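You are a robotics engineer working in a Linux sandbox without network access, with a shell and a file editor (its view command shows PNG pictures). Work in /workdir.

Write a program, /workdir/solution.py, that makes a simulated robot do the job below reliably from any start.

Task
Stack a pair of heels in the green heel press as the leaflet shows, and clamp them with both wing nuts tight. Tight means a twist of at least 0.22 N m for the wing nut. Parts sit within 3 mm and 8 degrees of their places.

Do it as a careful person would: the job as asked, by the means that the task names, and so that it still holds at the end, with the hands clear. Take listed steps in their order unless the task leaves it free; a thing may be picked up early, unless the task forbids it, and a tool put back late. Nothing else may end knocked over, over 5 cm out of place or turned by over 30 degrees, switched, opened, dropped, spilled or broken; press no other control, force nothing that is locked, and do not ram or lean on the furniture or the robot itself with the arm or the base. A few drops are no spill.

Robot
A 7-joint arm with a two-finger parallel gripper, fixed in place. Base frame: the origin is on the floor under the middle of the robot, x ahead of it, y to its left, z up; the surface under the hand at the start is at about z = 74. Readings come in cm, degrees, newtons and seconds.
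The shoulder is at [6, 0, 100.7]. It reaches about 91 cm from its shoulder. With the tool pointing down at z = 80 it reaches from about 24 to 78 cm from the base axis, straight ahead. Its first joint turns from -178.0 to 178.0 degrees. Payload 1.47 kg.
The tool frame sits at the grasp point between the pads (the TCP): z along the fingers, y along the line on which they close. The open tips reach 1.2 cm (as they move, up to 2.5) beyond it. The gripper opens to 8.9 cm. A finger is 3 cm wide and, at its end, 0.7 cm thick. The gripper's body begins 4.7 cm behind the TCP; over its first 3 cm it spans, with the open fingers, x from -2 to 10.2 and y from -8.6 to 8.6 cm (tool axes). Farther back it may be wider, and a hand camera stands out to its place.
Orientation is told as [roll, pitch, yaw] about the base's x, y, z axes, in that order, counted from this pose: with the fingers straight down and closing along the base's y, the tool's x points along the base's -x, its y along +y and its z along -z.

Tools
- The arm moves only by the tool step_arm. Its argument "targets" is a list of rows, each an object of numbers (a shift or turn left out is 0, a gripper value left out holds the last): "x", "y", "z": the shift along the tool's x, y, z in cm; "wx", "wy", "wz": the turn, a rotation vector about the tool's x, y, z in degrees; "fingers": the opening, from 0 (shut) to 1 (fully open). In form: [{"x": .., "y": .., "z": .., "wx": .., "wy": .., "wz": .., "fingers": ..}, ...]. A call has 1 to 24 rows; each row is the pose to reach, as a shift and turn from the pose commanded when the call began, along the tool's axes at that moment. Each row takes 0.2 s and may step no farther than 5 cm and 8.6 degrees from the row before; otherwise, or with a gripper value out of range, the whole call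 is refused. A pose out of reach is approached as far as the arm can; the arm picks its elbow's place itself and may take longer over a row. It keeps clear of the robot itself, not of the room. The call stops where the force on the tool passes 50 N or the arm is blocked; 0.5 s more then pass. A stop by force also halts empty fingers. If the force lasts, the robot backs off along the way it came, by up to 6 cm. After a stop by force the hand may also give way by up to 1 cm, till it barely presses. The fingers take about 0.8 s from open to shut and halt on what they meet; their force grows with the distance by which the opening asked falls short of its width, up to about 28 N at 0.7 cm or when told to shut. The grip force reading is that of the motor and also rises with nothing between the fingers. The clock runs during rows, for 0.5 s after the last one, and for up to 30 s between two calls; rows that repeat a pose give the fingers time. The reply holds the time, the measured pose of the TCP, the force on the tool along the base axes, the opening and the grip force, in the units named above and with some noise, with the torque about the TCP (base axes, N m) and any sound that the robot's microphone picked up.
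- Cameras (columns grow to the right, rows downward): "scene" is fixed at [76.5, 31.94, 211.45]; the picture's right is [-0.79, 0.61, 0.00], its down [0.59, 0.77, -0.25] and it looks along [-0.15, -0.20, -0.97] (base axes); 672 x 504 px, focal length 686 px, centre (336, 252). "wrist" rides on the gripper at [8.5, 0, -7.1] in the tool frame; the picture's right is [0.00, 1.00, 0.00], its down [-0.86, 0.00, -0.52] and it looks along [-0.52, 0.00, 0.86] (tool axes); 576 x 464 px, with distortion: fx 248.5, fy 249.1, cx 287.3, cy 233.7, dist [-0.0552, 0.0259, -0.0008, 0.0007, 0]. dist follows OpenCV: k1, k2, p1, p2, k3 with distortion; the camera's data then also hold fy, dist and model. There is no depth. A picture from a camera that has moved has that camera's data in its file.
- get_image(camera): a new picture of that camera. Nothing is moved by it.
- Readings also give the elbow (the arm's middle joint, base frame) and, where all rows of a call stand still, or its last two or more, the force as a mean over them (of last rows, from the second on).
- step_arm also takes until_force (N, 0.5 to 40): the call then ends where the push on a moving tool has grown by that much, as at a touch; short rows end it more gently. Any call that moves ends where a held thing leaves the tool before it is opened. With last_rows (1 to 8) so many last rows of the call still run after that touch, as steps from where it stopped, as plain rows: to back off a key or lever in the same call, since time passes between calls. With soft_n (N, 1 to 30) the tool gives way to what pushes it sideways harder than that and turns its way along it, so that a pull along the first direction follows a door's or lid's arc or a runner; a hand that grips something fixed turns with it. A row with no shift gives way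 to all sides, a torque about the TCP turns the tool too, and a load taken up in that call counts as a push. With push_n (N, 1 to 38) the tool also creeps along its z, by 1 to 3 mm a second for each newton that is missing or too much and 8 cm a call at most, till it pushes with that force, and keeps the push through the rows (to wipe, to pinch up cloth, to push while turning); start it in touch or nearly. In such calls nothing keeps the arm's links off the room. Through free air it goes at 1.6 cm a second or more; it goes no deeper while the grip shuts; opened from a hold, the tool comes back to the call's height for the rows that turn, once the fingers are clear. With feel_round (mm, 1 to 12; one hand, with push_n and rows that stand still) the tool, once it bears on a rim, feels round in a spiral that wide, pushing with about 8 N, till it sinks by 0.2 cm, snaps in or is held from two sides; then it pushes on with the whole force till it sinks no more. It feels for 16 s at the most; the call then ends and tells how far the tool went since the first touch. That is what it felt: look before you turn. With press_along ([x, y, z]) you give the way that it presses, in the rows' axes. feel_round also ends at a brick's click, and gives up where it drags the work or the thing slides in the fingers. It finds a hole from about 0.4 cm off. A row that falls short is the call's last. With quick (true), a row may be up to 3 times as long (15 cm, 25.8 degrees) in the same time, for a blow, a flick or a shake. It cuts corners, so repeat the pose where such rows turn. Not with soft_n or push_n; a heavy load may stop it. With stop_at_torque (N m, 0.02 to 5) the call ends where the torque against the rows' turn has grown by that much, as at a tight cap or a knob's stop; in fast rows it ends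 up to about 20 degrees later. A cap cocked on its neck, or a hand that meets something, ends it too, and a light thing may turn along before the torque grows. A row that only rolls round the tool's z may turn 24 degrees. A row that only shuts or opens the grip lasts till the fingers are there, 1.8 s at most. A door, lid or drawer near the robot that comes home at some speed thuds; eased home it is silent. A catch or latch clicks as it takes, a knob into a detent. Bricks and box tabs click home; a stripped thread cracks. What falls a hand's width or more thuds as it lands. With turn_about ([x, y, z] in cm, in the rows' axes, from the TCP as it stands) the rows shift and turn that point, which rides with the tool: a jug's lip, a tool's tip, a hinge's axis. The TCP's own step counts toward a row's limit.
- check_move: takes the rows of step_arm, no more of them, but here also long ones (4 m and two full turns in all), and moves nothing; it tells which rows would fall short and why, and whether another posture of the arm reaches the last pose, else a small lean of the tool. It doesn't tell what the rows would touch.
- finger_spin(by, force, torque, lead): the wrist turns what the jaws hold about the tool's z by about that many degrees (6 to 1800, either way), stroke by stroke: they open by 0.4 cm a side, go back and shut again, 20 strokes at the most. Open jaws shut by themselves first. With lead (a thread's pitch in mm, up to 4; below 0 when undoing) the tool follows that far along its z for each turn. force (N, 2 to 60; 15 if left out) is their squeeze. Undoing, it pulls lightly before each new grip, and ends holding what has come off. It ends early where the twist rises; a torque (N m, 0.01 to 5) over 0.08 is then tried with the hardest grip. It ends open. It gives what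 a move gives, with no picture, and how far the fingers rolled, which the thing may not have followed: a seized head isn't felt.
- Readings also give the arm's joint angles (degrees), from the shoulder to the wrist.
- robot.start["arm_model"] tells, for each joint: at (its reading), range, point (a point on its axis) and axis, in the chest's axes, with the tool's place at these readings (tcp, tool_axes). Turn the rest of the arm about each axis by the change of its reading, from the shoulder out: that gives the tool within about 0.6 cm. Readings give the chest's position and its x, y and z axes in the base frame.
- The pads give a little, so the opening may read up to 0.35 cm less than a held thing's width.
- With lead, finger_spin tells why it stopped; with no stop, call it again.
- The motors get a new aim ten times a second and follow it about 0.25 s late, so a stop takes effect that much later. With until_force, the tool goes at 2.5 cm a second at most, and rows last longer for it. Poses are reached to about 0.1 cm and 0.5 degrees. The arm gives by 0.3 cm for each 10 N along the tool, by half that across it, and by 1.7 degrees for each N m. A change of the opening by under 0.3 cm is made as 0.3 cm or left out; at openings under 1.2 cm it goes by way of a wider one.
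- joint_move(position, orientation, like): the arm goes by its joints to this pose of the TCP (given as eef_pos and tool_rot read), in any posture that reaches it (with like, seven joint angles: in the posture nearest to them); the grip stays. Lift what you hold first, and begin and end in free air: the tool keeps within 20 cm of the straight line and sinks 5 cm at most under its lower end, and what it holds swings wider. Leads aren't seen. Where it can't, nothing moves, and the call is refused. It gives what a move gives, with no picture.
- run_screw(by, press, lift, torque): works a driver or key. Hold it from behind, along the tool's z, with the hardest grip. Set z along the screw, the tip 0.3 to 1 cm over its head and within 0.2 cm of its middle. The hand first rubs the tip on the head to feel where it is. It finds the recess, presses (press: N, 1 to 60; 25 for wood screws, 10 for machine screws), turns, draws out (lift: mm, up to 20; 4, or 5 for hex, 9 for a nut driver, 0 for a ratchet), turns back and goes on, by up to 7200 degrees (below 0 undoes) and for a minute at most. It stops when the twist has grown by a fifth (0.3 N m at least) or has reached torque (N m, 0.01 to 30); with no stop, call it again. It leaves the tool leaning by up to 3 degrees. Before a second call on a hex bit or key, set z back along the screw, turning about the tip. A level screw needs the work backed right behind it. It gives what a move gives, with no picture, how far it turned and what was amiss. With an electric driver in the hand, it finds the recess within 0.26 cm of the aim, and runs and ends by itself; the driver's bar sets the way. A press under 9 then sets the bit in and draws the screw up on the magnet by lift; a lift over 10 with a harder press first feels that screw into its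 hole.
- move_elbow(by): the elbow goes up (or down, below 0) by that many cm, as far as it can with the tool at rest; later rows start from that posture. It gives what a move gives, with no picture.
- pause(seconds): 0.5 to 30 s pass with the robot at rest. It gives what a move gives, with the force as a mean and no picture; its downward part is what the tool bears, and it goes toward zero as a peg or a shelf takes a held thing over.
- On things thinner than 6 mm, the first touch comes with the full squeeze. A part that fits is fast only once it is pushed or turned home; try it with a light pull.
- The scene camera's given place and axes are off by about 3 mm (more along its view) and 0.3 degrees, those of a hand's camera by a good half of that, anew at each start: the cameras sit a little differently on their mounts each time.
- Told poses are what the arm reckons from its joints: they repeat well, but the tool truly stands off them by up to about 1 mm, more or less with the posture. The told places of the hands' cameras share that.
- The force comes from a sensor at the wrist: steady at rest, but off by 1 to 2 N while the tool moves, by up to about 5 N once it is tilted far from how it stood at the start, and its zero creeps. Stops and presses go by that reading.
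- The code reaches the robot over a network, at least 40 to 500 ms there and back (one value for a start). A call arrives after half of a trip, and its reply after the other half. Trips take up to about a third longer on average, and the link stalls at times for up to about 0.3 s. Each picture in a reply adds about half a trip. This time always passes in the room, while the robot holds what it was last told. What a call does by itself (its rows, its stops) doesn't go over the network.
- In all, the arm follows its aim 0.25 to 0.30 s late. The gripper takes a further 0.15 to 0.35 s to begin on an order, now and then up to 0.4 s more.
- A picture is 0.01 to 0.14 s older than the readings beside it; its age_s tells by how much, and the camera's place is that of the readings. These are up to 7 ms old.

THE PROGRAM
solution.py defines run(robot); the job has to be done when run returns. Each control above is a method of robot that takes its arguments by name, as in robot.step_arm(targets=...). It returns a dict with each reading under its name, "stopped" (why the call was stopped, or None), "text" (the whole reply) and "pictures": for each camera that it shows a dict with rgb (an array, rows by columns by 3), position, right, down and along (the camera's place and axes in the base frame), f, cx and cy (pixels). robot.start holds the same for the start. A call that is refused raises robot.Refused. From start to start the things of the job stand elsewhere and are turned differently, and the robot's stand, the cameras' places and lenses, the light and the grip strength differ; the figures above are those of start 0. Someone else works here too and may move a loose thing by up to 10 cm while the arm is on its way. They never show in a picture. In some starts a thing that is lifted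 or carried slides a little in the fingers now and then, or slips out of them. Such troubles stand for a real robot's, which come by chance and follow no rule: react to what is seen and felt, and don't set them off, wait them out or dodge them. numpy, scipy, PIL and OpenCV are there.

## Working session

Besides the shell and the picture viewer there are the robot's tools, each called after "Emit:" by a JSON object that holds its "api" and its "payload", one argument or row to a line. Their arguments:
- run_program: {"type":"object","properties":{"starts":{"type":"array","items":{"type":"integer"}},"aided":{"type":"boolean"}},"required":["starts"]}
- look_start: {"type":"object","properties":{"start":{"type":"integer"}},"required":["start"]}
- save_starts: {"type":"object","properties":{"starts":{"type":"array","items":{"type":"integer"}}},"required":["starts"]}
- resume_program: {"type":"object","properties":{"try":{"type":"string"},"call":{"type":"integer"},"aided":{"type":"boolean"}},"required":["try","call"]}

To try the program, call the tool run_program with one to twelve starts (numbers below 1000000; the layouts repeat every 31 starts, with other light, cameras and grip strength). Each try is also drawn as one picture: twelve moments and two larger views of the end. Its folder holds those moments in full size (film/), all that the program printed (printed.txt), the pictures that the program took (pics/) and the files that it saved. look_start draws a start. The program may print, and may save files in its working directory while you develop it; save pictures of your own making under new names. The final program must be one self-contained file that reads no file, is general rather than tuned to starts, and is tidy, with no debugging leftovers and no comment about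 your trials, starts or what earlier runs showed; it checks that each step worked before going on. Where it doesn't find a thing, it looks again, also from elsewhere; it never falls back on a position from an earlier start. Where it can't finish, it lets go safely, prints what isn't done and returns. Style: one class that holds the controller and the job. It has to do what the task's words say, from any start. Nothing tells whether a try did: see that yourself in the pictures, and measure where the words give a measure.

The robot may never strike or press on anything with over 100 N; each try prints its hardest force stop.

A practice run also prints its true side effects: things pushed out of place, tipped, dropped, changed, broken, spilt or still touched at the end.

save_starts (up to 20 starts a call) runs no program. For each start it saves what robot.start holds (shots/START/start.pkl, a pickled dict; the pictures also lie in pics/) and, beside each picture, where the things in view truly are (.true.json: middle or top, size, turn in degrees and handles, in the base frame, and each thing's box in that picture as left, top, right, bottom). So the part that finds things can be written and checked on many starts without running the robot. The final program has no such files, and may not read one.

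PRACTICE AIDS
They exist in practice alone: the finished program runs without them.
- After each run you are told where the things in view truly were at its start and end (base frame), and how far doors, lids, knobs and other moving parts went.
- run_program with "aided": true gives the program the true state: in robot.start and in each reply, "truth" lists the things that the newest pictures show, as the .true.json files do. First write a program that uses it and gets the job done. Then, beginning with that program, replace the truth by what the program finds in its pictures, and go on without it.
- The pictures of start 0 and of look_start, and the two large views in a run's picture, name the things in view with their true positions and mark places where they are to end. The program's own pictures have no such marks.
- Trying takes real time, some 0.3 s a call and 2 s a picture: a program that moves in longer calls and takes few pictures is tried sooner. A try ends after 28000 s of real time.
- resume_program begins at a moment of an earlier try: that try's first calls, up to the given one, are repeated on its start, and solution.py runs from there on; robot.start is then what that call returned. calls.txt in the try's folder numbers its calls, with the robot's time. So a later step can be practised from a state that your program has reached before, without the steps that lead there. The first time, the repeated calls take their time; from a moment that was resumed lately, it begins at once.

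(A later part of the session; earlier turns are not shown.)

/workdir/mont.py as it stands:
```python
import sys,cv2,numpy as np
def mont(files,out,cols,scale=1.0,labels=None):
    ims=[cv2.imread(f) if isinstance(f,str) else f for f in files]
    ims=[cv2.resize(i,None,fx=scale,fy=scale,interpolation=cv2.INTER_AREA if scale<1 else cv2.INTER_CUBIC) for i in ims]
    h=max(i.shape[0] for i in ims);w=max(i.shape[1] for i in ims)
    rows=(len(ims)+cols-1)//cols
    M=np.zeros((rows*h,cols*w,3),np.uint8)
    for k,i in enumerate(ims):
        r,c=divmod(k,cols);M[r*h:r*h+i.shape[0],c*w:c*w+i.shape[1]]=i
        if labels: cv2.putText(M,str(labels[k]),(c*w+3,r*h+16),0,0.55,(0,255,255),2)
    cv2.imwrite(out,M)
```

Emit:
{"api": "run_program", "payload": {
  "starts": [234,235,236,237,238,239,240,241,242,243,244,245]
}}

```text
start 234: the program ran to its end; ended at 3300 s after 1470 calls; force stops 0; side effects: st yoke was pushed out of place; st yoke was dropped, not set down; picture: runs/054_start234/film.png
truly, at the start (base frame, cm): dark lift middle [42.5, -9.6, 74.4], turned -122.0 degrees; dark lift middle [74.5, -32.7, 74.4], turned 42.0 degrees; pale lift middle [48.6, -30.7, 74.4], turned -109.0 degrees; pale lift middle [53.3, -20.7, 74.4], turned -174.0 degrees; oxblood lift middle [38.1, -31.6, 74.4], turned 113.0 degrees; oxblood lift middle [54.2, -3.9, 74.4], turned 159.0 degrees; tan lift middle [49.0, -41.9, 74.4], turned -61.0 degrees; tan lift middle [62.4, -40.4, 74.4], turned -53.0 degrees; rubber top piece middle [68.9, 10.6, 74.4], turned 121.0 degrees; rubber top piece middle [43.2, 5.7, 74.4], turned 138.0 degrees; wooden caul middle [50.0, -31.7, 75.4], turned -60.0 degrees; pressure bar middle [75.1, -14.4, 75.6], turned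 -88.0 degrees; wing nut middle [87.6, 6.0, 74.8], turned 137.0 degrees; wing nut middle [72.1, -44.4, 74.8], turned -27.0 degrees
truly, at the end (base frame, cm): dark lift middle [62.0, -13.9, 76.0], turned -90.0 degrees; dark lift middle [62.1, -22.0, 76.0], turned -90.0 degrees; pale lift middle [61.9, -22.0, 76.8], turned -90.0 degrees; pale lift middle [61.8, -13.9, 76.8], turned -90.0 degrees; oxblood lift middle [61.8, -22.0, 77.6], turned -89.0 degrees; oxblood lift middle [61.8, -14.0, 77.6], turned -90.0 degrees; tan lift middle [61.6, -14.0, 78.4], turned -90.0 degrees; rubber top piece middle [61.5, -22.0, 79.2], turned -90.0 degrees; rubber top piece middle [61.5, -14.0, 79.2], turned -90.0 degrees; wooden caul middle [61.5, -18.1, 80.2], turned 90.0 degrees; pressure bar middle [61.5, -18.0, 81.2], turned -90.0 degrees; wing nut middle [87.6, 6.0, 74.8], turned 137.0 degrees; wing nut middle [61.5, -28.5, 83.4], turned -119.0 degrees; white bunion pod middle [73.5, 37.4, 76.0], turned -90.0 degrees; leaflet middle [89.6, 37.0, 87.3], turned -90.0 degrees; blue bunion pod middle [73.6, 32.6, 76.0], turned -90.0 degrees
Trying again: the fingers met something beside the wing nut.
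Trying again: no loose wing nut was found.
Trying again: the fingers met something beside the wing nut.
Trying again: the fingers met something beside the wing nut.
Trying again: no loose wing nut was found.
Trying again: no loose wing nut was found.
Trying again: the wing nut is no longer where it was.
Trying again: the fingers met something beside the wing nut.
Trying again: the fingers met something beside the wing nut.
Trying again: no loose wing nut was found.
Trying again: the fingers met something beside the wing nut.
Trying again: the fingers met something beside the wing nut.
Trying again: no loose wing nut was found.
Trying again: no loose wing nut was found.
Trying again: the fingers met something beside the wing nut.
Trying again: no loose wing nut was found.
Trying again: no loose wing nut was found.
Trying again: the fingers met something beside the wing nut.
Trying again: no loose wing nut was found.
Trying again: no loose wing nut was found.
Trying again: the fingers met something beside the wing nut.
Trying again: the fingers met something beside the wing nut.
Trying again: no loose wing nut was found.
Trying again: the fingers met something beside the wing nut.
Stopped: could not mount the next part. Not in place: wing nut. The heels are not clamped.

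start 235: the program ran to its end; ended at 1258 s after 677 calls; force stops 0; side effects: none; picture: runs/054_start235/film.png
truly, at the start (base frame, cm): dark lift middle [70.8, 19.8, 74.4], turned -9.0 degrees; dark lift middle [63.4, -21.2, 74.4], turned 129.0 degrees; pale lift middle [53.8, -12.5, 74.4], turned 100.0 degrees; pale lift middle [36.6, 10.0, 74.4], turned 124.0 degrees; oxblood lift middle [39.4, -23.7, 74.4], turned 104.0 degrees; oxblood lift middle [50.0, 27.2, 74.4], turned -7.0 degrees; tan lift middle [52.9, 9.3, 74.4], turned -109.0 degrees; tan lift middle [38.1, -13.2, 74.4], turned -60.0 degrees; rubber top piece middle [43.0, 19.1, 74.4], turned -157.0 degrees; rubber top piece middle [53.0, -2.4, 74.4], turned 58.0 degrees; wooden caul middle [53.3, 20.4, 75.1], turned 15.0 degrees; pressure bar middle [76.0, -2.7, 75.6], turned -96.0 degrees; wing nut middle [68.8, 34.4, 74.8], turned 135.0 degrees; wing nut middle [54.8, -26.1, 74.8], turned -161.0 degrees; right toe half middle [49.2, 40.9, 76.2], turned -90.0 degrees
truly, at the end (base frame, cm): dark lift middle [62.0, 6.0, 76.0], turned -90.0 degrees; dark lift middle [62.0, -1.9, 76.0], turned -90.0 degrees; pale lift middle [61.9, -1.9, 76.8], turned -90.0 degrees; pale lift middle [61.9, 6.0, 76.8], turned -90.0 degrees; oxblood lift middle [61.8, 6.0, 77.6], turned -90.0 degrees; oxblood lift middle [61.7, -2.0, 77.6], turned -89.0 degrees; tan lift middle [61.6, -2.0, 78.4], turned -89.0 degrees; tan lift middle [61.6, 6.0, 78.4], turned -90.0 degrees; rubber top piece middle [61.5, -1.9, 79.2], turned -89.0 degrees; rubber top piece middle [61.5, 6.0, 79.2], turned -90.0 degrees; wooden caul middle [61.5, 2.1, 80.2], turned 90.0 degrees; pressure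 bar middle [61.6, 2.1, 81.2], turned 90.0 degrees; wing nut middle [61.5, 12.5, 82.7], turned -36.0 degrees; wing nut middle [61.5, -8.5, 82.7], turned -81.0 degrees; bar rest middle [72.7, -2.4, 74.6], turned -96.0 degrees; leaflet middle [89.6, 2.0, 87.3], turned -90.0 degrees

start 236: the program ran to its end; ended at 1420 s after 741 calls; force stops 0; side effects: none; picture: runs/054_start236/film.png
truly, at the start (base frame, cm): dark lift middle [56.0, 34.9, 74.4], turned -95.0 degrees; dark lift middle [70.0, -14.9, 74.4], turned -178.0 degrees; pale lift middle [54.4, -13.0, 74.4], turned 105.0 degrees; pale lift middle [67.1, 30.1, 74.4], turned 23.0 degrees; oxblood lift middle [55.3, -21.5, 74.4], turned -90.0 degrees; oxblood lift middle [40.1, 11.8, 74.4], turned 97.0 degrees; tan lift middle [45.0, 19.3, 74.4], turned 175.0 degrees; tan lift middle [34.3, -16.0, 74.4], turned -160.0 degrees; rubber top piece middle [58.2, 21.8, 74.4], turned 69.0 degrees; rubber top piece middle [67.7, 21.9, 74.4], turned -108.0 degrees; wooden caul middle [43.6, -1.9, 74.6], turned -12.0 degrees; pressure bar middle [75.9, 2.5, 75.6], turned -84.0 degrees; wing nut middle [54.6, 8.2, 74.8], turned 52.0 degrees; wing nut middle [73.0, -24.8, 74.8], turned 86.0 degrees; right toe half middle [49.2, 40.9, 76.2], turned -90.0 degrees
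truly, at the end (base frame, cm): dark lift middle [62.0, 6.1, 76.0], turned -90.0 degrees; dark lift middle [62.0, -1.9, 76.0], turned -90.0 degrees; pale lift middle [61.9, -2.0, 76.8], turned -90.0 degrees; pale lift middle [61.9, 6.0, 76.8], turned -90.0 degrees; oxblood lift middle [61.8, 6.0, 77.6], turned -90.0 degrees; oxblood lift middle [61.7, -2.0, 77.6], turned -90.0 degrees; tan lift middle [61.6, 6.0, 78.4], turned -90.0 degrees; tan lift middle [61.6, -2.0, 78.4], turned -90.0 degrees; rubber top piece middle [61.5, 6.1, 79.2], turned -90.0 degrees; rubber top piece middle [61.4, -2.0, 79.2], turned -89.0 degrees; wooden caul middle [61.6, 2.1, 80.2], turned -90.0 degrees; pressure bar middle [61.6, 2.1, 81.2], turned -90.0 degrees; wing nut middle [61.5, 12.5, 82.7], turned 121.0 degrees; wing nut middle [61.5, -8.5, 82.7], turned -65.0 degrees; bar rest middle [72.7, 2.2, 74.6], turned -84.0 degrees; leaflet middle [89.6, 2.0, 87.3], turned -90.0 degrees

start 237: the program ran to its end; ended at 2238 s after 926 calls; force stops 0; side effects: none; picture: runs/054_start237/film.png
truly, at the start (base frame, cm): dark lift middle [70.3, 18.3, 74.4], turned -93.0 degrees; dark lift middle [36.7, -12.7, 74.4], turned -108.0 degrees; pale lift middle [36.2, 14.8, 74.4], turned 9.0 degrees; pale lift middle [70.7, -5.0, 74.4], turned -149.0 degrees; oxblood lift middle [28.3, 15.6, 74.4], turned -102.0 degrees; oxblood lift middle [71.3, -14.8, 74.4], turned 43.0 degrees; tan lift middle [25.9, -4.4, 74.4], turned 139.0 degrees; tan lift middle [34.7, -3.7, 74.4], turned 170.0 degrees; rubber top piece middle [67.3, 3.8, 74.4], turned -53.0 degrees; rubber top piece middle [32.2, 4.5, 74.4], turned 76.0 degrees; wooden caul middle [53.8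, 15.2, 74.6], turned 148.0 degrees; pressure bar middle [50.9, -20.7, 75.6], turned -178.0 degrees; wing nut middle [81.7, -2.8, 74.8], turned -126.0 degrees; wing nut middle [23.7, -12.0, 74.8], turned -65.0 degrees
truly, at the end (base frame, cm): dark lift middle [48.0, -7.0, 76.0], turned 180.0 degrees; dark lift middle [56.0, -7.0, 76.0], turned 180.0 degrees; pale lift middle [48.0, -6.8, 76.8], turned 180.0 degrees; pale lift middle [56.0, -6.9, 76.8], turned 180.0 degrees; oxblood lift middle [48.0, -6.7, 77.6], turned 180.0 degrees; oxblood lift middle [56.0, -6.6, 77.6], turned 180.0 degrees; tan lift middle [48.0, -6.5, 78.4], turned 180.0 degrees; tan lift middle [56.0, -6.6, 78.4], turned 180.0 degrees; rubber top piece middle [56.0, -6.5, 79.2], turned 180.0 degrees; rubber top piece middle [48.0, -6.4, 79.2], turned 180.0 degrees; wooden caul middle [51.9, -6.4, 80.2], turned 180.0 degrees; pressure bar middle [52.1, -6.5, 81.3], turned 0.0 degrees; wing nut middle [62.5, -6.5, 82.8], turned -112.0 degrees; wing nut middle [41.5, -6.5, 82.8], turned -108.0 degrees; bar rest middle [50.8, -17.4, 74.6], turned -178.0 degrees; leaflet middle [52.1, -34.2, 87.3], turned 180.0 degrees

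start 238: the program ran to its end; ended at 1232 s after 620 calls; force stops 0; side effects: none; picture: runs/054_start238/film.png
truly, at the start (base frame, cm): dark lift middle [52.4, -59.1, 74.4], turned -41.0 degrees; dark lift middle [10.6, -33.6, 74.4], turned -67.0 degrees; pale lift middle [37.7, -32.3, 74.4], turned -156.0 degrees; pale lift middle [46.3, -38.7, 74.4], turned 151.0 degrees; oxblood lift middle [24.6, -33.7, 74.4], turned -42.0 degrees; oxblood lift middle [54.1, -49.4, 74.4], turned -71.0 degrees; tan lift middle [49.7, -24.3, 74.4], turned -137.0 degrees; tan lift middle [28.7, -22.8, 74.4], turned 147.0 degrees; rubber top piece middle [50.7, -70.4, 74.4], turned -127.0 degrees; rubber top piece middle [33.8, -11.1, 74.4], turned 144.0 degrees; wooden caul middle [21.3, -23.0, 74.6], turned 56.0 degrees; pressure bar middle [33.0, -60.2, 75.6], turned 138.0 degrees; wing nut middle [58.5, -42.4, 74.8], turned 43.0 degrees; wing nut middle [15.0, -44.3, 75.2], turned 165.0 degrees; leaflet middle [15.9, -64.7, 87.3], turned 135.0 degrees; bar rest middle [35.2, -57.8, 74.6], turned 138.0 degrees
truly, at the end (base frame, cm): dark lift middle [32.5, -42.4, 76.0], turned 135.0 degrees; dark lift middle [38.2, -48.1, 76.0], turned 135.0 degrees; pale lift middle [38.3, -48.0, 76.8], turned 135.0 degrees; pale lift middle [32.7, -42.3, 76.8], turned 135.0 degrees; oxblood lift middle [38.4, -47.8, 77.6], turned 135.0 degrees; oxblood lift middle [32.8, -42.2, 77.6], turned 135.0 degrees; tan lift middle [32.9, -42.1, 78.4], turned 135.0 degrees; tan lift middle [38.5, -47.8, 78.4], turned 135.0 degrees; rubber top piece middle [38.6, -47.6, 79.2], turned 135.0 degrees; rubber top piece middle [32.9, -42.0, 79.2], turned 135.0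 degrees; wooden caul middle [35.7, -44.9, 80.2], turned 135.0 degrees; pressure bar middle [35.7, -44.9, 81.2], turned 135.0 degrees; wing nut middle [43.2, -52.3, 82.7], turned 65.0 degrees; wing nut middle [28.3, -37.5, 82.7], turned 68.0 degrees; bar rest middle [35.2, -57.8, 74.6], turned 138.0 degrees; leaflet middle [15.9, -64.7, 87.3], turned 135.0 degrees

start 239: the program ran to its end; ended at 1498 s after 794 calls; force stops 0; side effects: none; picture: runs/054_start239/film.png
truly, at the start (base frame, cm): dark lift middle [68.8, 31.0, 74.4], turned 137.0 degrees; dark lift middle [34.6, -5.1, 74.4], turned -178.0 degrees; pale lift middle [30.2, 22.4, 74.4], turned -72.0 degrees; pale lift middle [52.6, 19.6, 74.4], turned -62.0 degrees; oxblood lift middle [43.3, 20.3, 74.4], turned -129.0 degrees; oxblood lift middle [61.6, 19.5, 74.4], turned -110.0 degrees; tan lift middle [29.9, 2.3, 74.4], turned 9.0 degrees; tan lift middle [43.9, 31.2, 74.4], turned 156.0 degrees; rubber top piece middle [78.6, 4.5, 74.4], turned 90.0 degrees; rubber top piece middle [25.0, 12.4, 74.4], turned 175.0 degrees; wooden caul middle [67.9, 25.9, 75.4], turned -151.0 degrees; pressure bar middle [54.9, -5.7, 75.6], turned 179.0 degrees; wing nut middle [70.6, 10.2, 74.8], turned 97.0 degrees; wing nut middle [26.9, -10.2, 74.8], turned 95.0 degrees; leaflet middle [52.0, -19.6, 87.3], turned 180.0 degrees; bar rest middle [55.0, -2.4, 74.6], turned 179.0 degrees
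truly, at the end (base frame, cm): dark lift middle [48.1, 8.0, 76.0], turned -180.0 degrees; dark lift middle [56.0, 8.0, 76.0], turned 179.0 degrees; pale lift middle [48.1, 8.1, 76.8], turned -180.0 degrees; pale lift middle [56.0, 8.2, 76.8], turned 179.0 degrees; oxblood lift middle [56.0, 8.3, 77.6], turned 179.0 degrees; oxblood lift middle [48.1, 8.3, 77.6], turned -180.0 degrees; tan lift middle [48.0, 8.5, 78.4], turned -180.0 degrees; tan lift middle [56.0, 8.4, 78.4], turned 179.0 degrees; rubber top piece middle [56.0, 8.5, 79.2], turned 179.0 degrees; rubber top piece middle [48.0, 8.5, 79.2], turned -180.0 degrees; wooden caul middle [52.1, 8.5, 80.2], turned 0.0 degrees; pressure bar middle [52.1, 8.5, 81.2], turned 180.0 degrees; wing nut middle [41.5, 8.5, 82.7], turned -29.0 degrees; wing nut middle [62.5, 8.5, 82.7], turned 130.0 degrees; bar rest middle [55.0, -2.4, 74.6], turned 179.0 degrees; leaflet middle [52.0, -19.6, 87.3], turned -180.0 degrees
Trying again: the dark lift slipped out of the fingers.
Trying again: the tan lift slipped out of the fingers.
Trying again: the rubber top piece slipped out of the fingers.

start 240: the program ran to its end; ended at 1394 s after 602 calls; force stops 0; side effects: none; picture: runs/054_start240/film.png
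truly, at the start (base frame, cm): dark lift middle [11.6, -73.4, 74.4], turned -148.0 degrees; dark lift middle [-7.4, -26.1, 74.4], turned -56.0 degrees; pale lift middle [12.3, -34.4, 74.4], turned 81.0 degrees; pale lift middle [13.1, -45.3, 74.4], turned 3.0 degrees; oxblood lift middle [25.1, -24.6, 74.4], turned -91.0 degrees; oxblood lift middle [-5.4, -64.8, 74.4], turned -29.0 degrees; tan lift middle [28.8, -49.5, 74.4], turned 131.0 degrees; tan lift middle [29.6, -41.2, 74.4], turned -25.0 degrees; rubber top piece middle [15.7, -58.8, 74.4], turned -28.0 degrees; rubber top piece middle [1.5, -26.4, 74.4], turned 128.0 degrees; wooden caul middle [7.5, -29.0, 75.4], turned 127.0 degrees; pressure bar middle [-11.8, -50.3, 75.6], turned 88.0 degrees; wing nut middle [2.0, -76.6, 74.8], turned 95.0 degrees; wing nut middle [-16.2, -20.4, 74.8], turned 61.0 degrees; bar rest middle [-8.5, -50.4, 74.6], turned 88.0 degrees; leaflet middle [-24.6, -47.0, 87.3], turned 90.0 degrees
truly, at the end (base frame, cm): dark lift middle [3.0, -51.1, 76.0], turned 90.0 degrees; dark lift middle [3.0, -43.1, 76.0], turned 90.0 degrees; pale lift middle [3.2, -51.1, 76.8], turned 90.0 degrees; pale lift middle [3.1, -43.1, 76.8], turned 90.0 degrees; oxblood lift middle [3.3, -43.1, 77.6], turned 90.0 degrees; oxblood lift middle [3.3, -51.1, 77.6], turned 90.0 degrees; tan lift middle [3.5, -51.0, 78.4], turned 90.0 degrees; tan lift middle [3.4, -43.0, 78.4], turned 90.0 degrees; rubber top piece middle [3.6, -51.0, 79.2], turned 90.0 degrees; rubber top piece middle [3.5, -43.0, 79.2], turned 90.0 degrees; wooden caul middle [3.5, -47.1, 80.2], turned 90.0 degrees; pressure bar middle [3.4, -47.0, 81.2], turned -90.0 degrees; wing nut middle [3.5, -57.5, 82.7], turned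 -173.0 degrees; wing nut middle [3.5, -36.5, 82.7], turned -118.0 degrees; bar rest middle [-8.5, -50.4, 74.6], turned 88.0 degrees; leaflet middle [-24.6, -47.0, 87.3], turned 90.0 degrees
Trying again: the wing nut slipped out of the fingers.

start 241: the program ran to its end; ended at 1478 s after 764 calls; force stops 1, the hardest at 50 N; side effects: none; picture: runs/054_start241/film.png
truly, at the start (base frame, cm): dark lift middle [57.4, -0.5, 74.4], turned 163.0 degrees; dark lift middle [72.9, -35.5, 74.4], turned -4.0 degrees; pale lift middle [53.1, -26.5, 74.4], turned 8.0 degrees; pale lift middle [66.8, 1.5, 74.4], turned -91.0 degrees; oxblood lift middle [36.9, -23.7, 74.4], turned 87.0 degrees; oxblood lift middle [36.1, -0.5, 74.4], turned 121.0 degrees; tan lift middle [53.4, -13.1, 74.4], turned -167.0 degrees; tan lift middle [65.2, -37.3, 74.4], turned -91.0 degrees; rubber top piece middle [54.5, 7.8, 74.4], turned 13.0 degrees; rubber top piece middle [45.8, -39.2, 74.4], turned -160.0 degrees; wooden caul middle [41.9, -4.2, 74.6], turned 67.0 degrees; pressure bar middle [76.4, -11.8, 75.6], turned -90.0 degrees; wing nut middle [74.8, 5.5, 74.8], turned 101.0 degrees; wing nut middle [53.2, -42.9, 74.8], turned -81.0 degrees
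truly, at the end (base frame, cm): dark lift middle [62.1, -14.0, 76.0], turned -91.0 degrees; dark lift middle [62.0, -22.0, 76.0], turned -90.0 degrees; pale lift middle [61.9, -14.0, 76.8], turned -91.0 degrees; pale lift middle [61.9, -22.0, 76.8], turned -90.0 degrees; oxblood lift middle [61.7, -22.0, 77.6], turned -90.0 degrees; oxblood lift middle [61.8, -14.0, 77.6], turned -91.0 degrees; tan lift middle [61.6, -14.0, 78.4], turned -91.0 degrees; tan lift middle [61.6, -22.0, 78.4], turned -90.0 degrees; rubber top piece middle [61.5, -14.0, 79.2], turned -91.0 degrees; rubber top piece middle [61.5, -21.9, 79.2], turned -90.0 degrees; wooden caul middle [61.6, -18.0, 80.2], turned 90.0 degrees; pressure bar middle [61.6, -18.1, 81.2], turned -90.0 degrees; wing nut middle [61.5, -7.5, 82.7], turned 117.0 degrees; wing nut middle [61.5, -28.5, 82.7], turned 95.0 degrees; bar rest middle [73.1, -11.8, 74.6], turned -90.0 degrees; leaflet middle [89.6, -18.0, 87.3], turned -90.0 degrees
Trying again: the oxblood lift slipped out of the fingers.
Trying again: the oxblood lift slipped out of the fingers.
Trying again: the fingers missed the tan lift.
Trying again: the wing nut slipped out of the fingers.
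Trying again: the wing nut slipped out of the fingers.

start 242: the program ran to its end; ended at 1694 s after 734 calls; force stops 0; side effects: none; picture: runs/054_start242/film.png
truly, at the start (base frame, cm): dark lift middle [57.1, -0.6, 74.4], turned 83.0 degrees; dark lift middle [69.4, -43.3, 74.4], turned -52.0 degrees; pale lift middle [42.1, -37.4, 74.4], turned 59.0 degrees; pale lift middle [39.0, -13.1, 74.4], turned -79.0 degrees; oxblood lift middle [63.8, -52.7, 74.4], turned 163.0 degrees; oxblood lift middle [53.5, -34.1, 74.4], turned 77.0 degrees; tan lift middle [46.6, -14.1, 74.4], turned 16.0 degrees; tan lift middle [51.8, -49.8, 74.4], turned -60.0 degrees; rubber top piece middle [76.2, -1.7, 74.4], turned 27.0 degrees; rubber top piece middle [40.6, -47.5, 74.4], turned 72.0 degrees; wooden caul middle [62.3, -2.6, 74.6], turned 74.0 degrees; pressure bar middle [77.3, -28.0, 75.6], turned -90.0 degrees; wing nut middle [72.3, -15.2, 74.8], turned -31.0 degrees; wing nut middle [71.6, -53.8, 74.8], turned -71.0 degrees
truly, at the end (base frame, cm): dark lift middle [62.0, -32.0, 76.0], turned -91.0 degrees; dark lift middle [62.0, -24.0, 76.0], turned -90.0 degrees; pale lift middle [61.9, -32.0, 76.8], turned -91.0 degrees; pale lift middle [61.9, -24.0, 76.8], turned -90.0 degrees; oxblood lift middle [61.7, -32.0, 77.6], turned -91.0 degrees; oxblood lift middle [61.8, -24.0, 77.6], turned -90.0 degrees; tan lift middle [61.6, -32.0, 78.4], turned -91.0 degrees; tan lift middle [61.6, -24.0, 78.4], turned -90.0 degrees; rubber top piece middle [61.5, -31.9, 79.2], turned -91.0 degrees; rubber top piece middle [61.5, -24.0, 79.2], turned -90.0 degrees; wooden caul middle [61.5, -28.0, 80.2], turned 90.0 degrees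; pressure bar middle [61.6, -28.0, 81.2], turned -90.0 degrees; wing nut middle [61.5, -17.5, 82.7], turned 108.0 degrees; wing nut middle [61.5, -38.5, 82.7], turned 87.0 degrees; bar rest middle [74.0, -28.0, 74.6], turned -90.0 degrees; leaflet middle [89.6, -28.0, 87.3], turned -90.0 degrees
Trying again: the dark lift slipped out of the fingers.
Trying again: the fingers missed the dark lift.
Trying again: the oxblood lift slipped out of the fingers.

start 243: the program ran to its end; ended at 1504 s after 691 calls; force stops 0; side effects: none; picture: runs/054_start243/film.png
truly, at the start (base frame, cm): dark lift middle [73.4, 18.2, 74.4], turned 85.0 degrees; dark lift middle [41.1, -8.2, 74.4], turned -156.0 degrees; pale lift middle [36.6, 32.3, 74.4], turned 150.0 degrees; pale lift middle [55.7, 19.7, 74.4], turned 164.0 degrees; oxblood lift middle [36.8, 13.7, 74.4], turned 126.0 degrees; oxblood lift middle [91.0, 3.7, 74.4], turned 174.0 degrees; tan lift middle [63.5, 13.4, 74.4], turned -16.0 degrees; tan lift middle [41.5, 4.3, 74.4], turned -124.0 degrees; rubber top piece middle [80.6, -3.5, 74.4], turned -33.0 degrees; rubber top piece middle [47.0, 13.0, 74.4], turned -170.0 degrees; wooden caul middle [48.4, 15.3, 75.4], turned -161.0 degrees; pressure bar middle [61.3, -10.1, 75.6], turned -176.0 degrees; wing nut middle [82.5, -13.1, 74.8], turned 148.0 degrees; wing nut middle [29.4, -2.0, 74.8], turned -26.0 degrees; leaflet middle [57.0, -24.6, 87.3], turned 180.0 degrees; bar rest middle [61.0, -6.8, 74.6], turned -176.0 degrees
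truly, at the end (base frame, cm): dark lift middle [53.0, 3.1, 76.0], turned -180.0 degrees; dark lift middle [61.0, 3.0, 76.0], turned 178.0 degrees; pale lift middle [53.1, 3.2, 76.8], turned 180.0 degrees; pale lift middle [61.0, 3.2, 76.8], turned 180.0 degrees; oxblood lift middle [61.0, 3.3, 77.6], turned 180.0 degrees; oxblood lift middle [53.1, 3.3, 77.6], turned 180.0 degrees; tan lift middle [61.0, 3.4, 78.4], turned 180.0 degrees; tan lift middle [53.1, 3.5, 78.4], turned 180.0 degrees; rubber top piece middle [61.0, 3.6, 79.2], turned 180.0 degrees; rubber top piece middle [53.0, 3.6, 79.2], turned -180.0 degrees; wooden caul middle [57.0, 3.5, 80.2], turned -180.0 degrees; pressure bar middle [57.1, 3.5, 81.2], turned 180.0 degrees; wing nut middle [67.5, 3.5, 82.7], turned 124.0 degrees; wing nut middle [46.5, 3.5, 82.7], turned -52.0 degrees; bar rest middle [61.0, -6.8, 74.6], turned -176.0 degrees; leaflet middle [57.0, -24.6, 87.3], turned 180.0 degrees
Trying again: there was no room to grip the pale lift.

start 244: the program ran to its end; ended at 1205 s after 588 calls; force stops 0; side effects: none; picture: runs/054_start244/film.png
truly, at the start (base frame, cm): dark lift middle [48.3, 31.5, 74.4], turned -128.0 degrees; dark lift middle [25.9, -3.4, 74.4], turned -132.0 degrees; pale lift middle [44.6, 18.7, 74.4], turned -136.0 degrees; pale lift middle [61.5, 32.5, 74.4], turned 171.0 degrees; oxblood lift middle [35.2, 11.6, 74.4], turned 179.0 degrees; oxblood lift middle [72.1, 11.4, 74.4], turned -89.0 degrees; tan lift middle [69.3, 31.7, 74.4], turned 157.0 degrees; tan lift middle [26.3, 9.4, 74.4], turned 43.0 degrees; rubber top piece middle [72.2, 1.7, 74.4], turned 129.0 degrees; rubber top piece middle [64.2, -0.6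, 74.4], turned 56.0 degrees; wooden caul middle [52.7, 19.0, 75.1], turned -11.0 degrees; pressure bar middle [52.0, -7.3, 75.6], turned 180.0 degrees; wing nut middle [80.2, -5.3, 74.8], turned -137.0 degrees; wing nut middle [35.6, -3.0, 74.8], turned 15.0 degrees; leaflet middle [52.0, -19.6, 87.3], turned 180.0 degrees; bar rest middle [52.0, -4.0, 74.6], turned 180.0 degrees
truly, at the end (base frame, cm): dark lift middle [48.0, 7.9, 76.0], turned -180.0 degrees; dark lift middle [56.1, 8.0, 76.0], turned 180.0 degrees; pale lift middle [48.1, 8.2, 76.8], turned -180.0 degrees; pale lift middle [56.1, 8.2, 76.8], turned 180.0 degrees; oxblood lift middle [56.1, 8.3, 77.6], turned 180.0 degrees; oxblood lift middle [48.1, 8.3, 77.6], turned -180.0 degrees; tan lift middle [56.1, 8.5, 78.4], turned 180.0 degrees; tan lift middle [48.1, 8.5, 78.4], turned -180.0 degrees; rubber top piece middle [56.0, 8.6, 79.2], turned -180.0 degrees; rubber top piece middle [48.0, 8.6, 79.2], turned -180.0 degrees; wooden caul middle [52.0, 8.5, 80.2], turned -180.0 degrees; pressure bar middle [52.1, 8.5, 81.2], turned -180.0 degrees; wing nut middle [62.5, 8.5, 82.7], turned 135.0 degrees; wing nut middle [41.5, 8.5, 82.7], turned 136.0 degrees; bar rest middle [52.0, -4.0, 74.6], turned -180.0 degrees; leaflet middle [52.0, -19.6, 87.3], turned 180.0 degrees

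start 245: the program ran to its end; ended at 1367 s after 617 calls; force stops 0; side effects: none; picture: runs/054_start245/film.png
truly, at the start (base frame, cm): dark lift middle [74.2, -6.7, 74.4], turned -27.0 degrees; dark lift middle [26.6, 11.7, 74.4], turned -24.0 degrees; pale lift middle [38.7, 4.3, 74.4], turned -13.0 degrees; pale lift middle [72.4, 9.0, 74.4], turned 92.0 degrees; oxblood lift middle [32.3, -9.9, 74.4], turned -120.0 degrees; oxblood lift middle [49.9, 16.3, 74.4], turned 39.0 degrees; tan lift middle [58.6, 7.0, 74.4], turned 13.0 degrees; tan lift middle [35.1, 14.4, 74.4], turned -27.0 degrees; rubber top piece middle [70.2, -16.8, 74.4], turned 7.0 degrees; rubber top piece middle [50.6, 6.0, 74.4], turned 169.0 degrees; wooden caul middle [43.7, 8.2, 75.4], turned 142.0 degrees; pressure bar middle [51.7, -20.0, 75.6], turned 178.0 degrees; wing nut middle [67.7, 0.9, 74.8], turned 15.0 degrees; wing nut middle [29.2, -3.2, 74.8], turned -1.0 degrees; bar rest middle [51.8, -16.7, 74.6], turned 178.0 degrees
truly, at the end (base frame, cm): dark lift middle [56.1, -7.0, 76.0], turned 180.0 degrees; dark lift middle [48.0, -7.0, 76.0], turned 179.0 degrees; pale lift middle [56.1, -6.9, 76.8], turned 180.0 degrees; pale lift middle [48.0, -6.9, 76.8], turned 179.0 degrees; oxblood lift middle [48.0, -6.7, 77.6], turned 179.0 degrees; oxblood lift middle [56.1, -6.7, 77.6], turned 180.0 degrees; tan lift middle [56.1, -6.6, 78.4], turned 180.0 degrees; tan lift middle [48.0, -6.6, 78.4], turned 179.0 degrees; rubber top piece middle [48.0, -6.4, 79.2], turned 179.0 degrees; rubber top piece middle [56.0, -6.5, 79.2], turned 180.0 degrees; wooden caul middle [52.0, -6.5, 80.2], turned 180.0 degrees; pressure bar middle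 [52.1, -6.5, 81.2], turned -180.0 degrees; wing nut middle [62.5, -6.5, 82.7], turned 109.0 degrees; wing nut middle [41.5, -6.5, 82.7], turned 130.0 degrees; bar rest middle [51.8, -16.7, 74.6], turned 178.0 degrees; leaflet middle [56.1, -34.1, 87.3], turned 178.0 degrees
```

View /workdir/runs/054_start234/film.png

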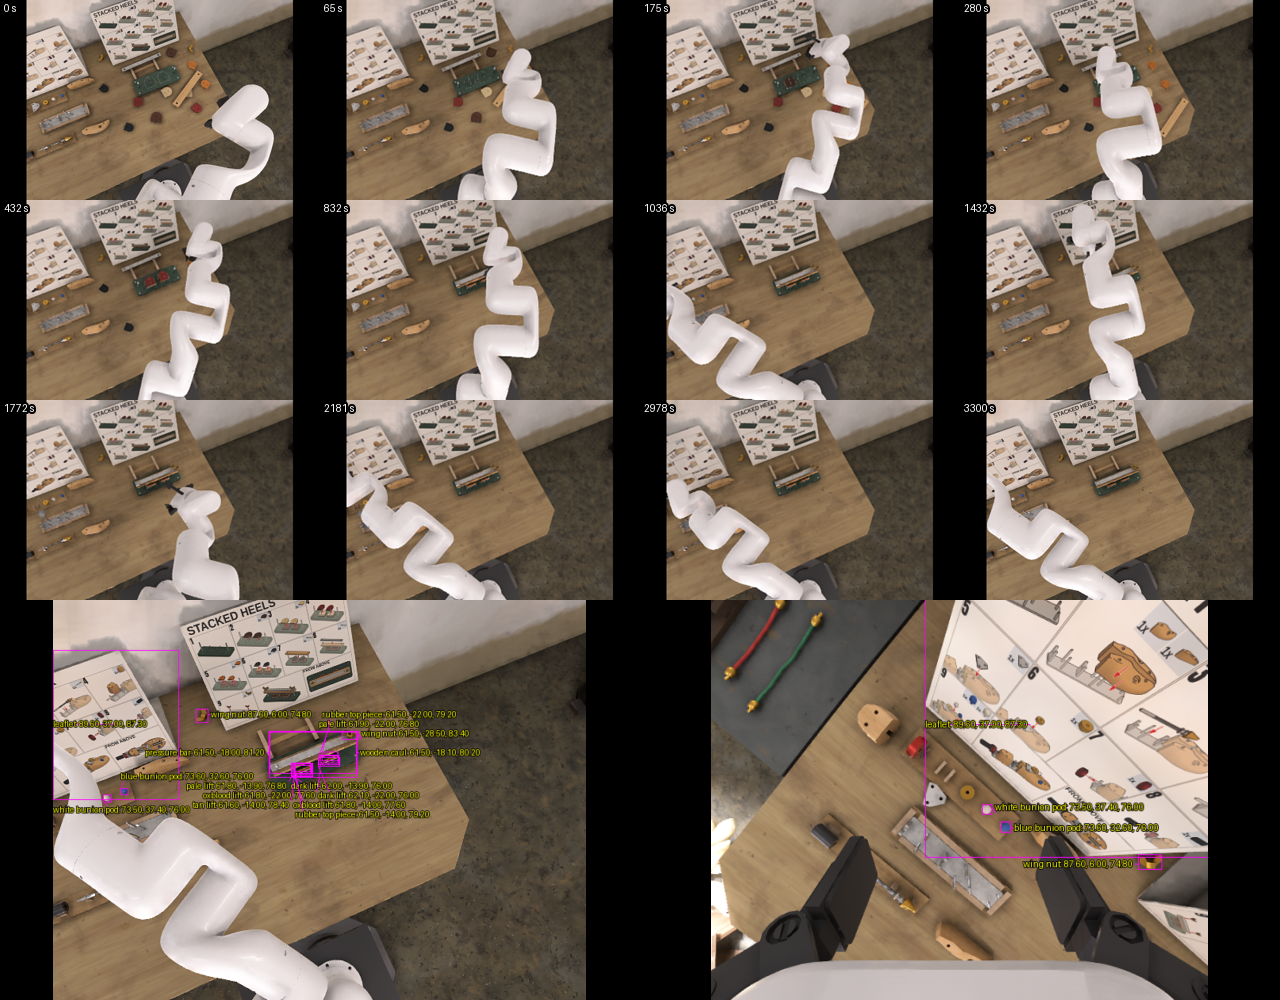

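```bash
cd /workdir && ls runs/054_start234/pics | grep png | sed 's/_wrist.png//' | tr '\n' ' ' | cut -c1-1500; echo; cat dv.py; cat dbg/trace.py | head -70
```

```text
000_scene.png 000 003_scene.png 004 006 009 011 014 017 020 022 025 029 038 046 048 051 061 066 075 079 081 091 099 1001 1003 1005 1007 1009 1012 1014 1016 1018 1020 1022 1024 1026 1029 102 1032 1035 1038 1041 1044 1047 1050 1053 1057 1060 1062 1064 1066 1068 1070 1072 1075 1077 1082 1085 1088 1091 1094 1096 1098 1100 1102 1105 1108 1110 1112 1114 1116 1118 111 1120 1122 1125 1128 1131 1134 1137 1140 1143 1146 1149 1152 1155 1158 1161 1163 1165 1167 1169 116 1171 1173 1175 1177 1179 1181 1183 1185 1187 118 1190 1193 1196 1199 1202 1205 1208 1211 1214 1217 1221 1224 1226 1228 1230 1232 1234 1236 1239 1241 1246 1249 1252 1255 1258 1260 1262 1264 1266 1268 126 1271 1273 1275 1277 1279 1281 1283 1285 1288 1291 1294 1297 1300 1303 1306 1309 130 1312 1315 1318 1320 1322 1324 1326 1328 1330 1333 1335 1337 1339 1341 1343 1346 1348 1351 1354 1357 1360 1363 1366 1369 1372 1375 1378 1381 1384 1386 1388 1390 1392 1394 1396 1399 139 1401 1407 1410 1413 1416 1419 1421 1423 1425 1427 1429 1432 1434 1439 143 1442 1445 1448 1450 1452 1454 1456 1458 145 1461 1463 1465 1467 1469 1471 1473 1476 1479 1482 1485 1488 1491 1494 1497 1500 1503 1506 1509 1511 1513 1515 1517 1519 1521 1524 1526 1532 1535 1538 153 1541 155 164 169 177 180 189 193 195 203 206 215 220 223 230 233 242 247 255 258 267 272 280 283 291 296 298 305 308 310 319 323 325 333 336 338 347 351 353 360 362 370 374 381 383 392 398 400 407 409 411 419 429 431 433 441 444 446 458 460 462 464 466 469 472 474 480 483 486 489 491 494 496 4

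import pickle,cv2,numpy as np,json,glob,time
from mont import mont
import lib
from lib import *
np.set_printoptions(suppress=True,precision=2,linewidth=200)
def load(f): return pickle.load(open(f,'rb'))
def oldview(f):
    P=load(f); return make_view(P,None,frame(P['tR'],P['tp']),P['grip'])
def draw(view,items,scale=1.5,crop=None,mask=True):
    im=np.clip(255*(view.rgb/255)**.75,0,255).astype(np.uint8)[:,:,::-1].copy()
    if mask:
        e=cv2.morphologyEx(view.usable,cv2.MORPH_GRADIENT,np.ones((2,2))); im[e>0]=(255,0,255)
    x0=y0=0
    if crop is not None:
        c=project(view,np.array(crop[0],float)); r=crop[1]; x0,y0=int(c[0]-r),int(c[1]-r)
        im=cv2.warpAffine(im,np.float32([[1,0,-x0],[0,1,-y0]]),(2*r,2*r))
    im=cv2.resize(im,None,fx=scale,fy=scale,interpolation=cv2.INTER_CUBIC)
    for it in items:
        kind,pose=it[:2]
        e=visible_edges(view,kind,pose); px=(project(view,carry(pose,e[:,:3]))-(x0,y0)+.5)*scale-.5
        for p in px: cv2.circle(im,tuple(np.round(p*16).astype(int).tolist()),10,(0,255,0),-1,cv2.LINE_AA,4)
        if len(it)>2: cv2.putText(im,it[2],tuple(px.mean(0).astype(int).tolist()),0,.45,(0,255,255),1)
    return im
def start_views(n):
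    d=load(f'shots/{n}/start.pkl'); tool=frame(Rotation.from_euler('xyz',d['tool_rot'],degrees=True).as_matrix(),d['eef_pos'])@TOOL_DOWN
    return make_view(d['pictures']['scene']),make_view(d['pictures']['wrist'],None,tool,d['grip_width'])
def truth(n):
    out={}
    for c in('wrist','scene'):
        j=json.load(open(f'shots/{n}/pics/000_{c}.true.json'))
        for t in [v for v in j.values() if isinstance(v,list)][0]: out[(t['name'],tuple(t['centre']))]=t
    return list(out.values())
def views(n,run=9):
    return {t:oldview(f'runs/{run:03d}_start{n}/{t}.pkl') for t in 'p0 p1 p2 p3 p4 s0 s1 s2 s3'.split()}
def calib(n,V):
    P=load(f'runs/009_start{n}/P.pkl')
    sc=[]
    for Q in(P,P@turn(Z,180)):
        Q=fit([V['p0']],PRESS,Q,(1,1,.1,0,0,3),reaches=(9,7,5,3.5,2.5,2)); sc.append((support(V['p0'],PRESS,Q)[0],Q))
    Q=max(sc,key=lambda a:a[0])[1]
    vs=[V[f'p{i}'] for i in range(5)]
    Q=fit(vs,PRESS,Q,(.5,.5,.3,0,0,1),reaches=(6,4,3,2.5,2,2),mount_spread=(.2,.2,.3,.25,.25,.25))
    m=inverse(vs[0].told)@vs[0].eye
    for v in V.values(): v.eye=v.told@m
    return Q,m,[s for s,_ in sc]
def truth_run(n,run=9):
    out={}
    for f in sorted(glob.glob(f'runs/{run:03d}_start{n}/*.pkl')):
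        P=load(f)
        if isinstance(P,dict):
            for t in P.get('truth') or []: out[(t['name'],tuple(t['centre']))]=t
    return list(out.values())
import os
def cached(n):
    f=f'v/cal{n}.pkl'; V=views(n)
    if not os.path.exists(f):
        Q,m,_=calib(n,V); pickle.dump((Q,m,spot_leaflets([start_views(n)[0],V['p0'],V['s0'],V['s3']],Q)),open(f,'wb'))
    Q,m,Ls=load(f)
    for v in V.values():
        v.eye=v.told@m
        for L in Ls: hide(v,carry(L,MODELS[LEAFLET].pieces[0]))
        for p in MODELS[PRESS].pieces[:3]: hide(v,carry(Q,p))
    return V,Q,Ls,truth_run(n)
def centre_of(k,p):
    if k==NUT: return carry(p,(0,0,1.15))
    m=MODELS[k]; return carry(p,(0,BREAST_Y+m.length/2 if k in LAYERS else 0,m.thickness/2))
def cview(f):
    P=load(f); P['rgb']=cv2.imdecode(P['rgb'],1); return make_view(P,P['mount'],frame(P['tR'],P['tp']),P['grip']),P
def job_from(f):
    j=HeelPressJob.__new__(HeelPressJob); j.chance=np.random.default_rng(0); vars(j).update(load(f)); j.clutter=getattr(j,'clutter',j.bare<-1); [setattr(p,'fallen',getattr(p,'fallen',False)) for p in j.loose]; return j
def PS(p): return '(%.2f %.2f %.2f y%.1f t%.1f)'%(*p[:3,3],heading(p),tilt(p))


# ======================= debugging wrapper (not part of the final program)
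import pickle, traceback, time as _time
np.set_printoptions(suppress=True,precision=2,linewidth=200)
LOG=open('log.txt','w')
def L(*a): print(*a,file=LOG,flush=True)
def PS(p): return '(%.2f %.2f %.2f y%.1f t%.1f)'%(*p[:3,3],heading(p),tilt(p))
class Rec:
    def __init__(s,robot): s._r=robot; s.start=robot.start; s.Refused=robot.Refused; s.n=0; s.truth={}; s.pics=0; s.last=robot.start; s.q=robot.start.get('joint angles')
    def __getattr__(s,name):
        f=getattr(s._r,name)
        def call(**kw):
            s.n+=1
            try: d=f(**kw)
            except Exception as e: L('   #%d %s REFUSED %s'%(s.n,name,e),s.q,np.array(kw.get('like',0)),np.array(kw.get('position',0))); raise
            s.last=d; s.q=d.get('joint angles',s.q)
            for ln in d['text'].split('\n'):
                if 'sound' in ln or 'heard' in ln: L('SOUND',s.n,ln)
            if name!='get_image':
                o={k:v for k,v in kw.items() if k not in('targets','position','orientation','like')}
                t=kw.get('targets'); 
                L('      #%d %s %s %s t%.0f %s %s F%s T%s w%.2f %s'%(s.n,name[:4],(len(t),{k:round(v,2) for k,v in t[-1].items() if abs(v)>.02 or k=='fingers'}) if t else '',o or '',d['time'],d['eef_pos'],d['tool_rot'],d['wrist_force'],d['wrist_torque'],d['grip_width'],(d['stopped'] or '')[:70]),*(('q',np.round(d['joint angles']).astype(int),'dq %.0f'%abs(np.array(d['joint angles'])-kw['like']).max()) if 'like' in kw else ()))
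            return d
        return call
class Traced(HeelPressJob):
    def __init__(s,r): super().__init__(r); JOB[0]=s
    def picture(s):
        v=super().picture(); d=s.robot.last; P=dict(d['pictures']['wrist']); P['rgb']=cv2.imencode('.png',P['rgb'])[1]
        P.update(tp=s.tool[:3,3],tR=s.tool[:3,:3],grip=s.opening,truth=d.get('truth'),mount=s.mount,press=s.press,held=s.held and (s.held.kind,s.held.grip),
                 loose=[(p.kind,p.pose) for p in s.loose],stacked=[(p.kind,p.pose) for p in s.stacked],leaflets=s.leaflets,rack=s.rack)
        pickle.dump(P,open('c%04d.pkl'%s.robot.n,'wb')); L('      #%d picture'%s.robot.n); s.truth=d.get('truth') or []
        return v
    def err(s,kind,pose):
        m=MODELS[kind]; c=carry(pose,(0,0,1.15) if kind==NUT else (0,BREAST_Y+m.length/2 if kind in LAYERS else 0,m.thickness/2))
        T=[t for t in getattr(s,'truth',[]) if t['name']==kind]
        if not T: return ''
        t=min(T,key=lambda t:np.linalg.norm(c-t['centre'])); return 'err %s yaw %.0f/%s tilt %.0f/%s'%(c-t['centre'],heading(pose),t['yaw'],tilt(pose),t['tilt'])
    def check_grip(s):
        r=super().check_grip(); h=s.held; v=untwist(h.grip@(turn(X,180) if h.kind!=NUT else np.eye(4)))
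        L('    grip',h.kind,h.grip[:3,3],'up',h.grip[:3,2],'x',h.grip[:3,0],'shift %.2f'%r,'final',h.final,'agree %.2f'%AG[0],s.err(h.kind,s.tool@h.grip)); return r
    def close_on(s,part,g):
        L('  grasp',part.kind,PS(part.pose),'tool y%.0f lean %.0f'%(heading(g.tool),180-tilt(g.tool)),'span %.1f open %.1f cost %.0f final %s'%(g.span,g.opening,g.cost,g.final),s.err(part.kind,part.pose)); return super().close_on(part,g)
    def stroke(s,nut,t,a):
        g=nut.gap; r=super().stroke(nut,t,a); L('  stroke x%.0f T%.2f gap %.3f->%.3f'%(nut.stud[0,3],t,g,nut.gap),r); return r
    def settle_caul(s):
        L('SETTLE'); super().settle_caul()
    def feel_for_hole(s):
        z=s.tool[2,3]; super().feel_for_hole(); L('  feel',s.robot.last.get('the tool went since the first touch'),'dz %.2f'%(s.tool[2,3]-z),(s.robot.last['stopped'] or '')[:60])
    def release_at(s,pose,*a):
        L('  set down',PS(pose)); return super().release_at(pose,*a)
    def survey(s):
        L('press',PS(s.press),'mount',untwist(s.mount),'leaflets',[PS(l) for l in s.leaflets]); super().survey()
        L('known',[p.kind[:4] for p in s.loose],'rack',s.rack is not None and PS(s.rack)); cv2.imwrite('bare.png',((s.bare[::-1]+1)*127).astype(np.uint8))
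    def save(s):
        st={k:v for k,v in vars(s).items() if k not in('robot','truth')}
        st['loose']=[SimpleNamespace(**{**vars(p),'views':[]}) for p in s.loose]
        pickle.dump(st,open('state%04d.pkl'%s.robot.n,'wb'))
    def fetch(s,kind):
        L('FETCH',kind,'at call',s.robot.n,'cpu %.0f'%_time.process_time()); s.save(); return super().fetch(kind)
AG=[0]; _fih=fit_in_hand
def fit_in_hand(*a):
    r=_fih(*a); AG[0]=r[1]; return r
class Mishap(Exception):
    def __init__(s,m): L('MISHAP',m); super().__init__(m)
_sf=spot_fallen
def spot_fallen(views,kind,*a):
    t=_time.process_time(); r=_sf(views,kind,*a); L('HUNT',kind,'views',len(views),r is not None and PS(r),'cpu %.0f'%(_time.process_time()-t),r is not None and JOB[0].err(kind,r),'call',JOB[0].robot.n); return r
JOB=[None]
def run(robot):
```

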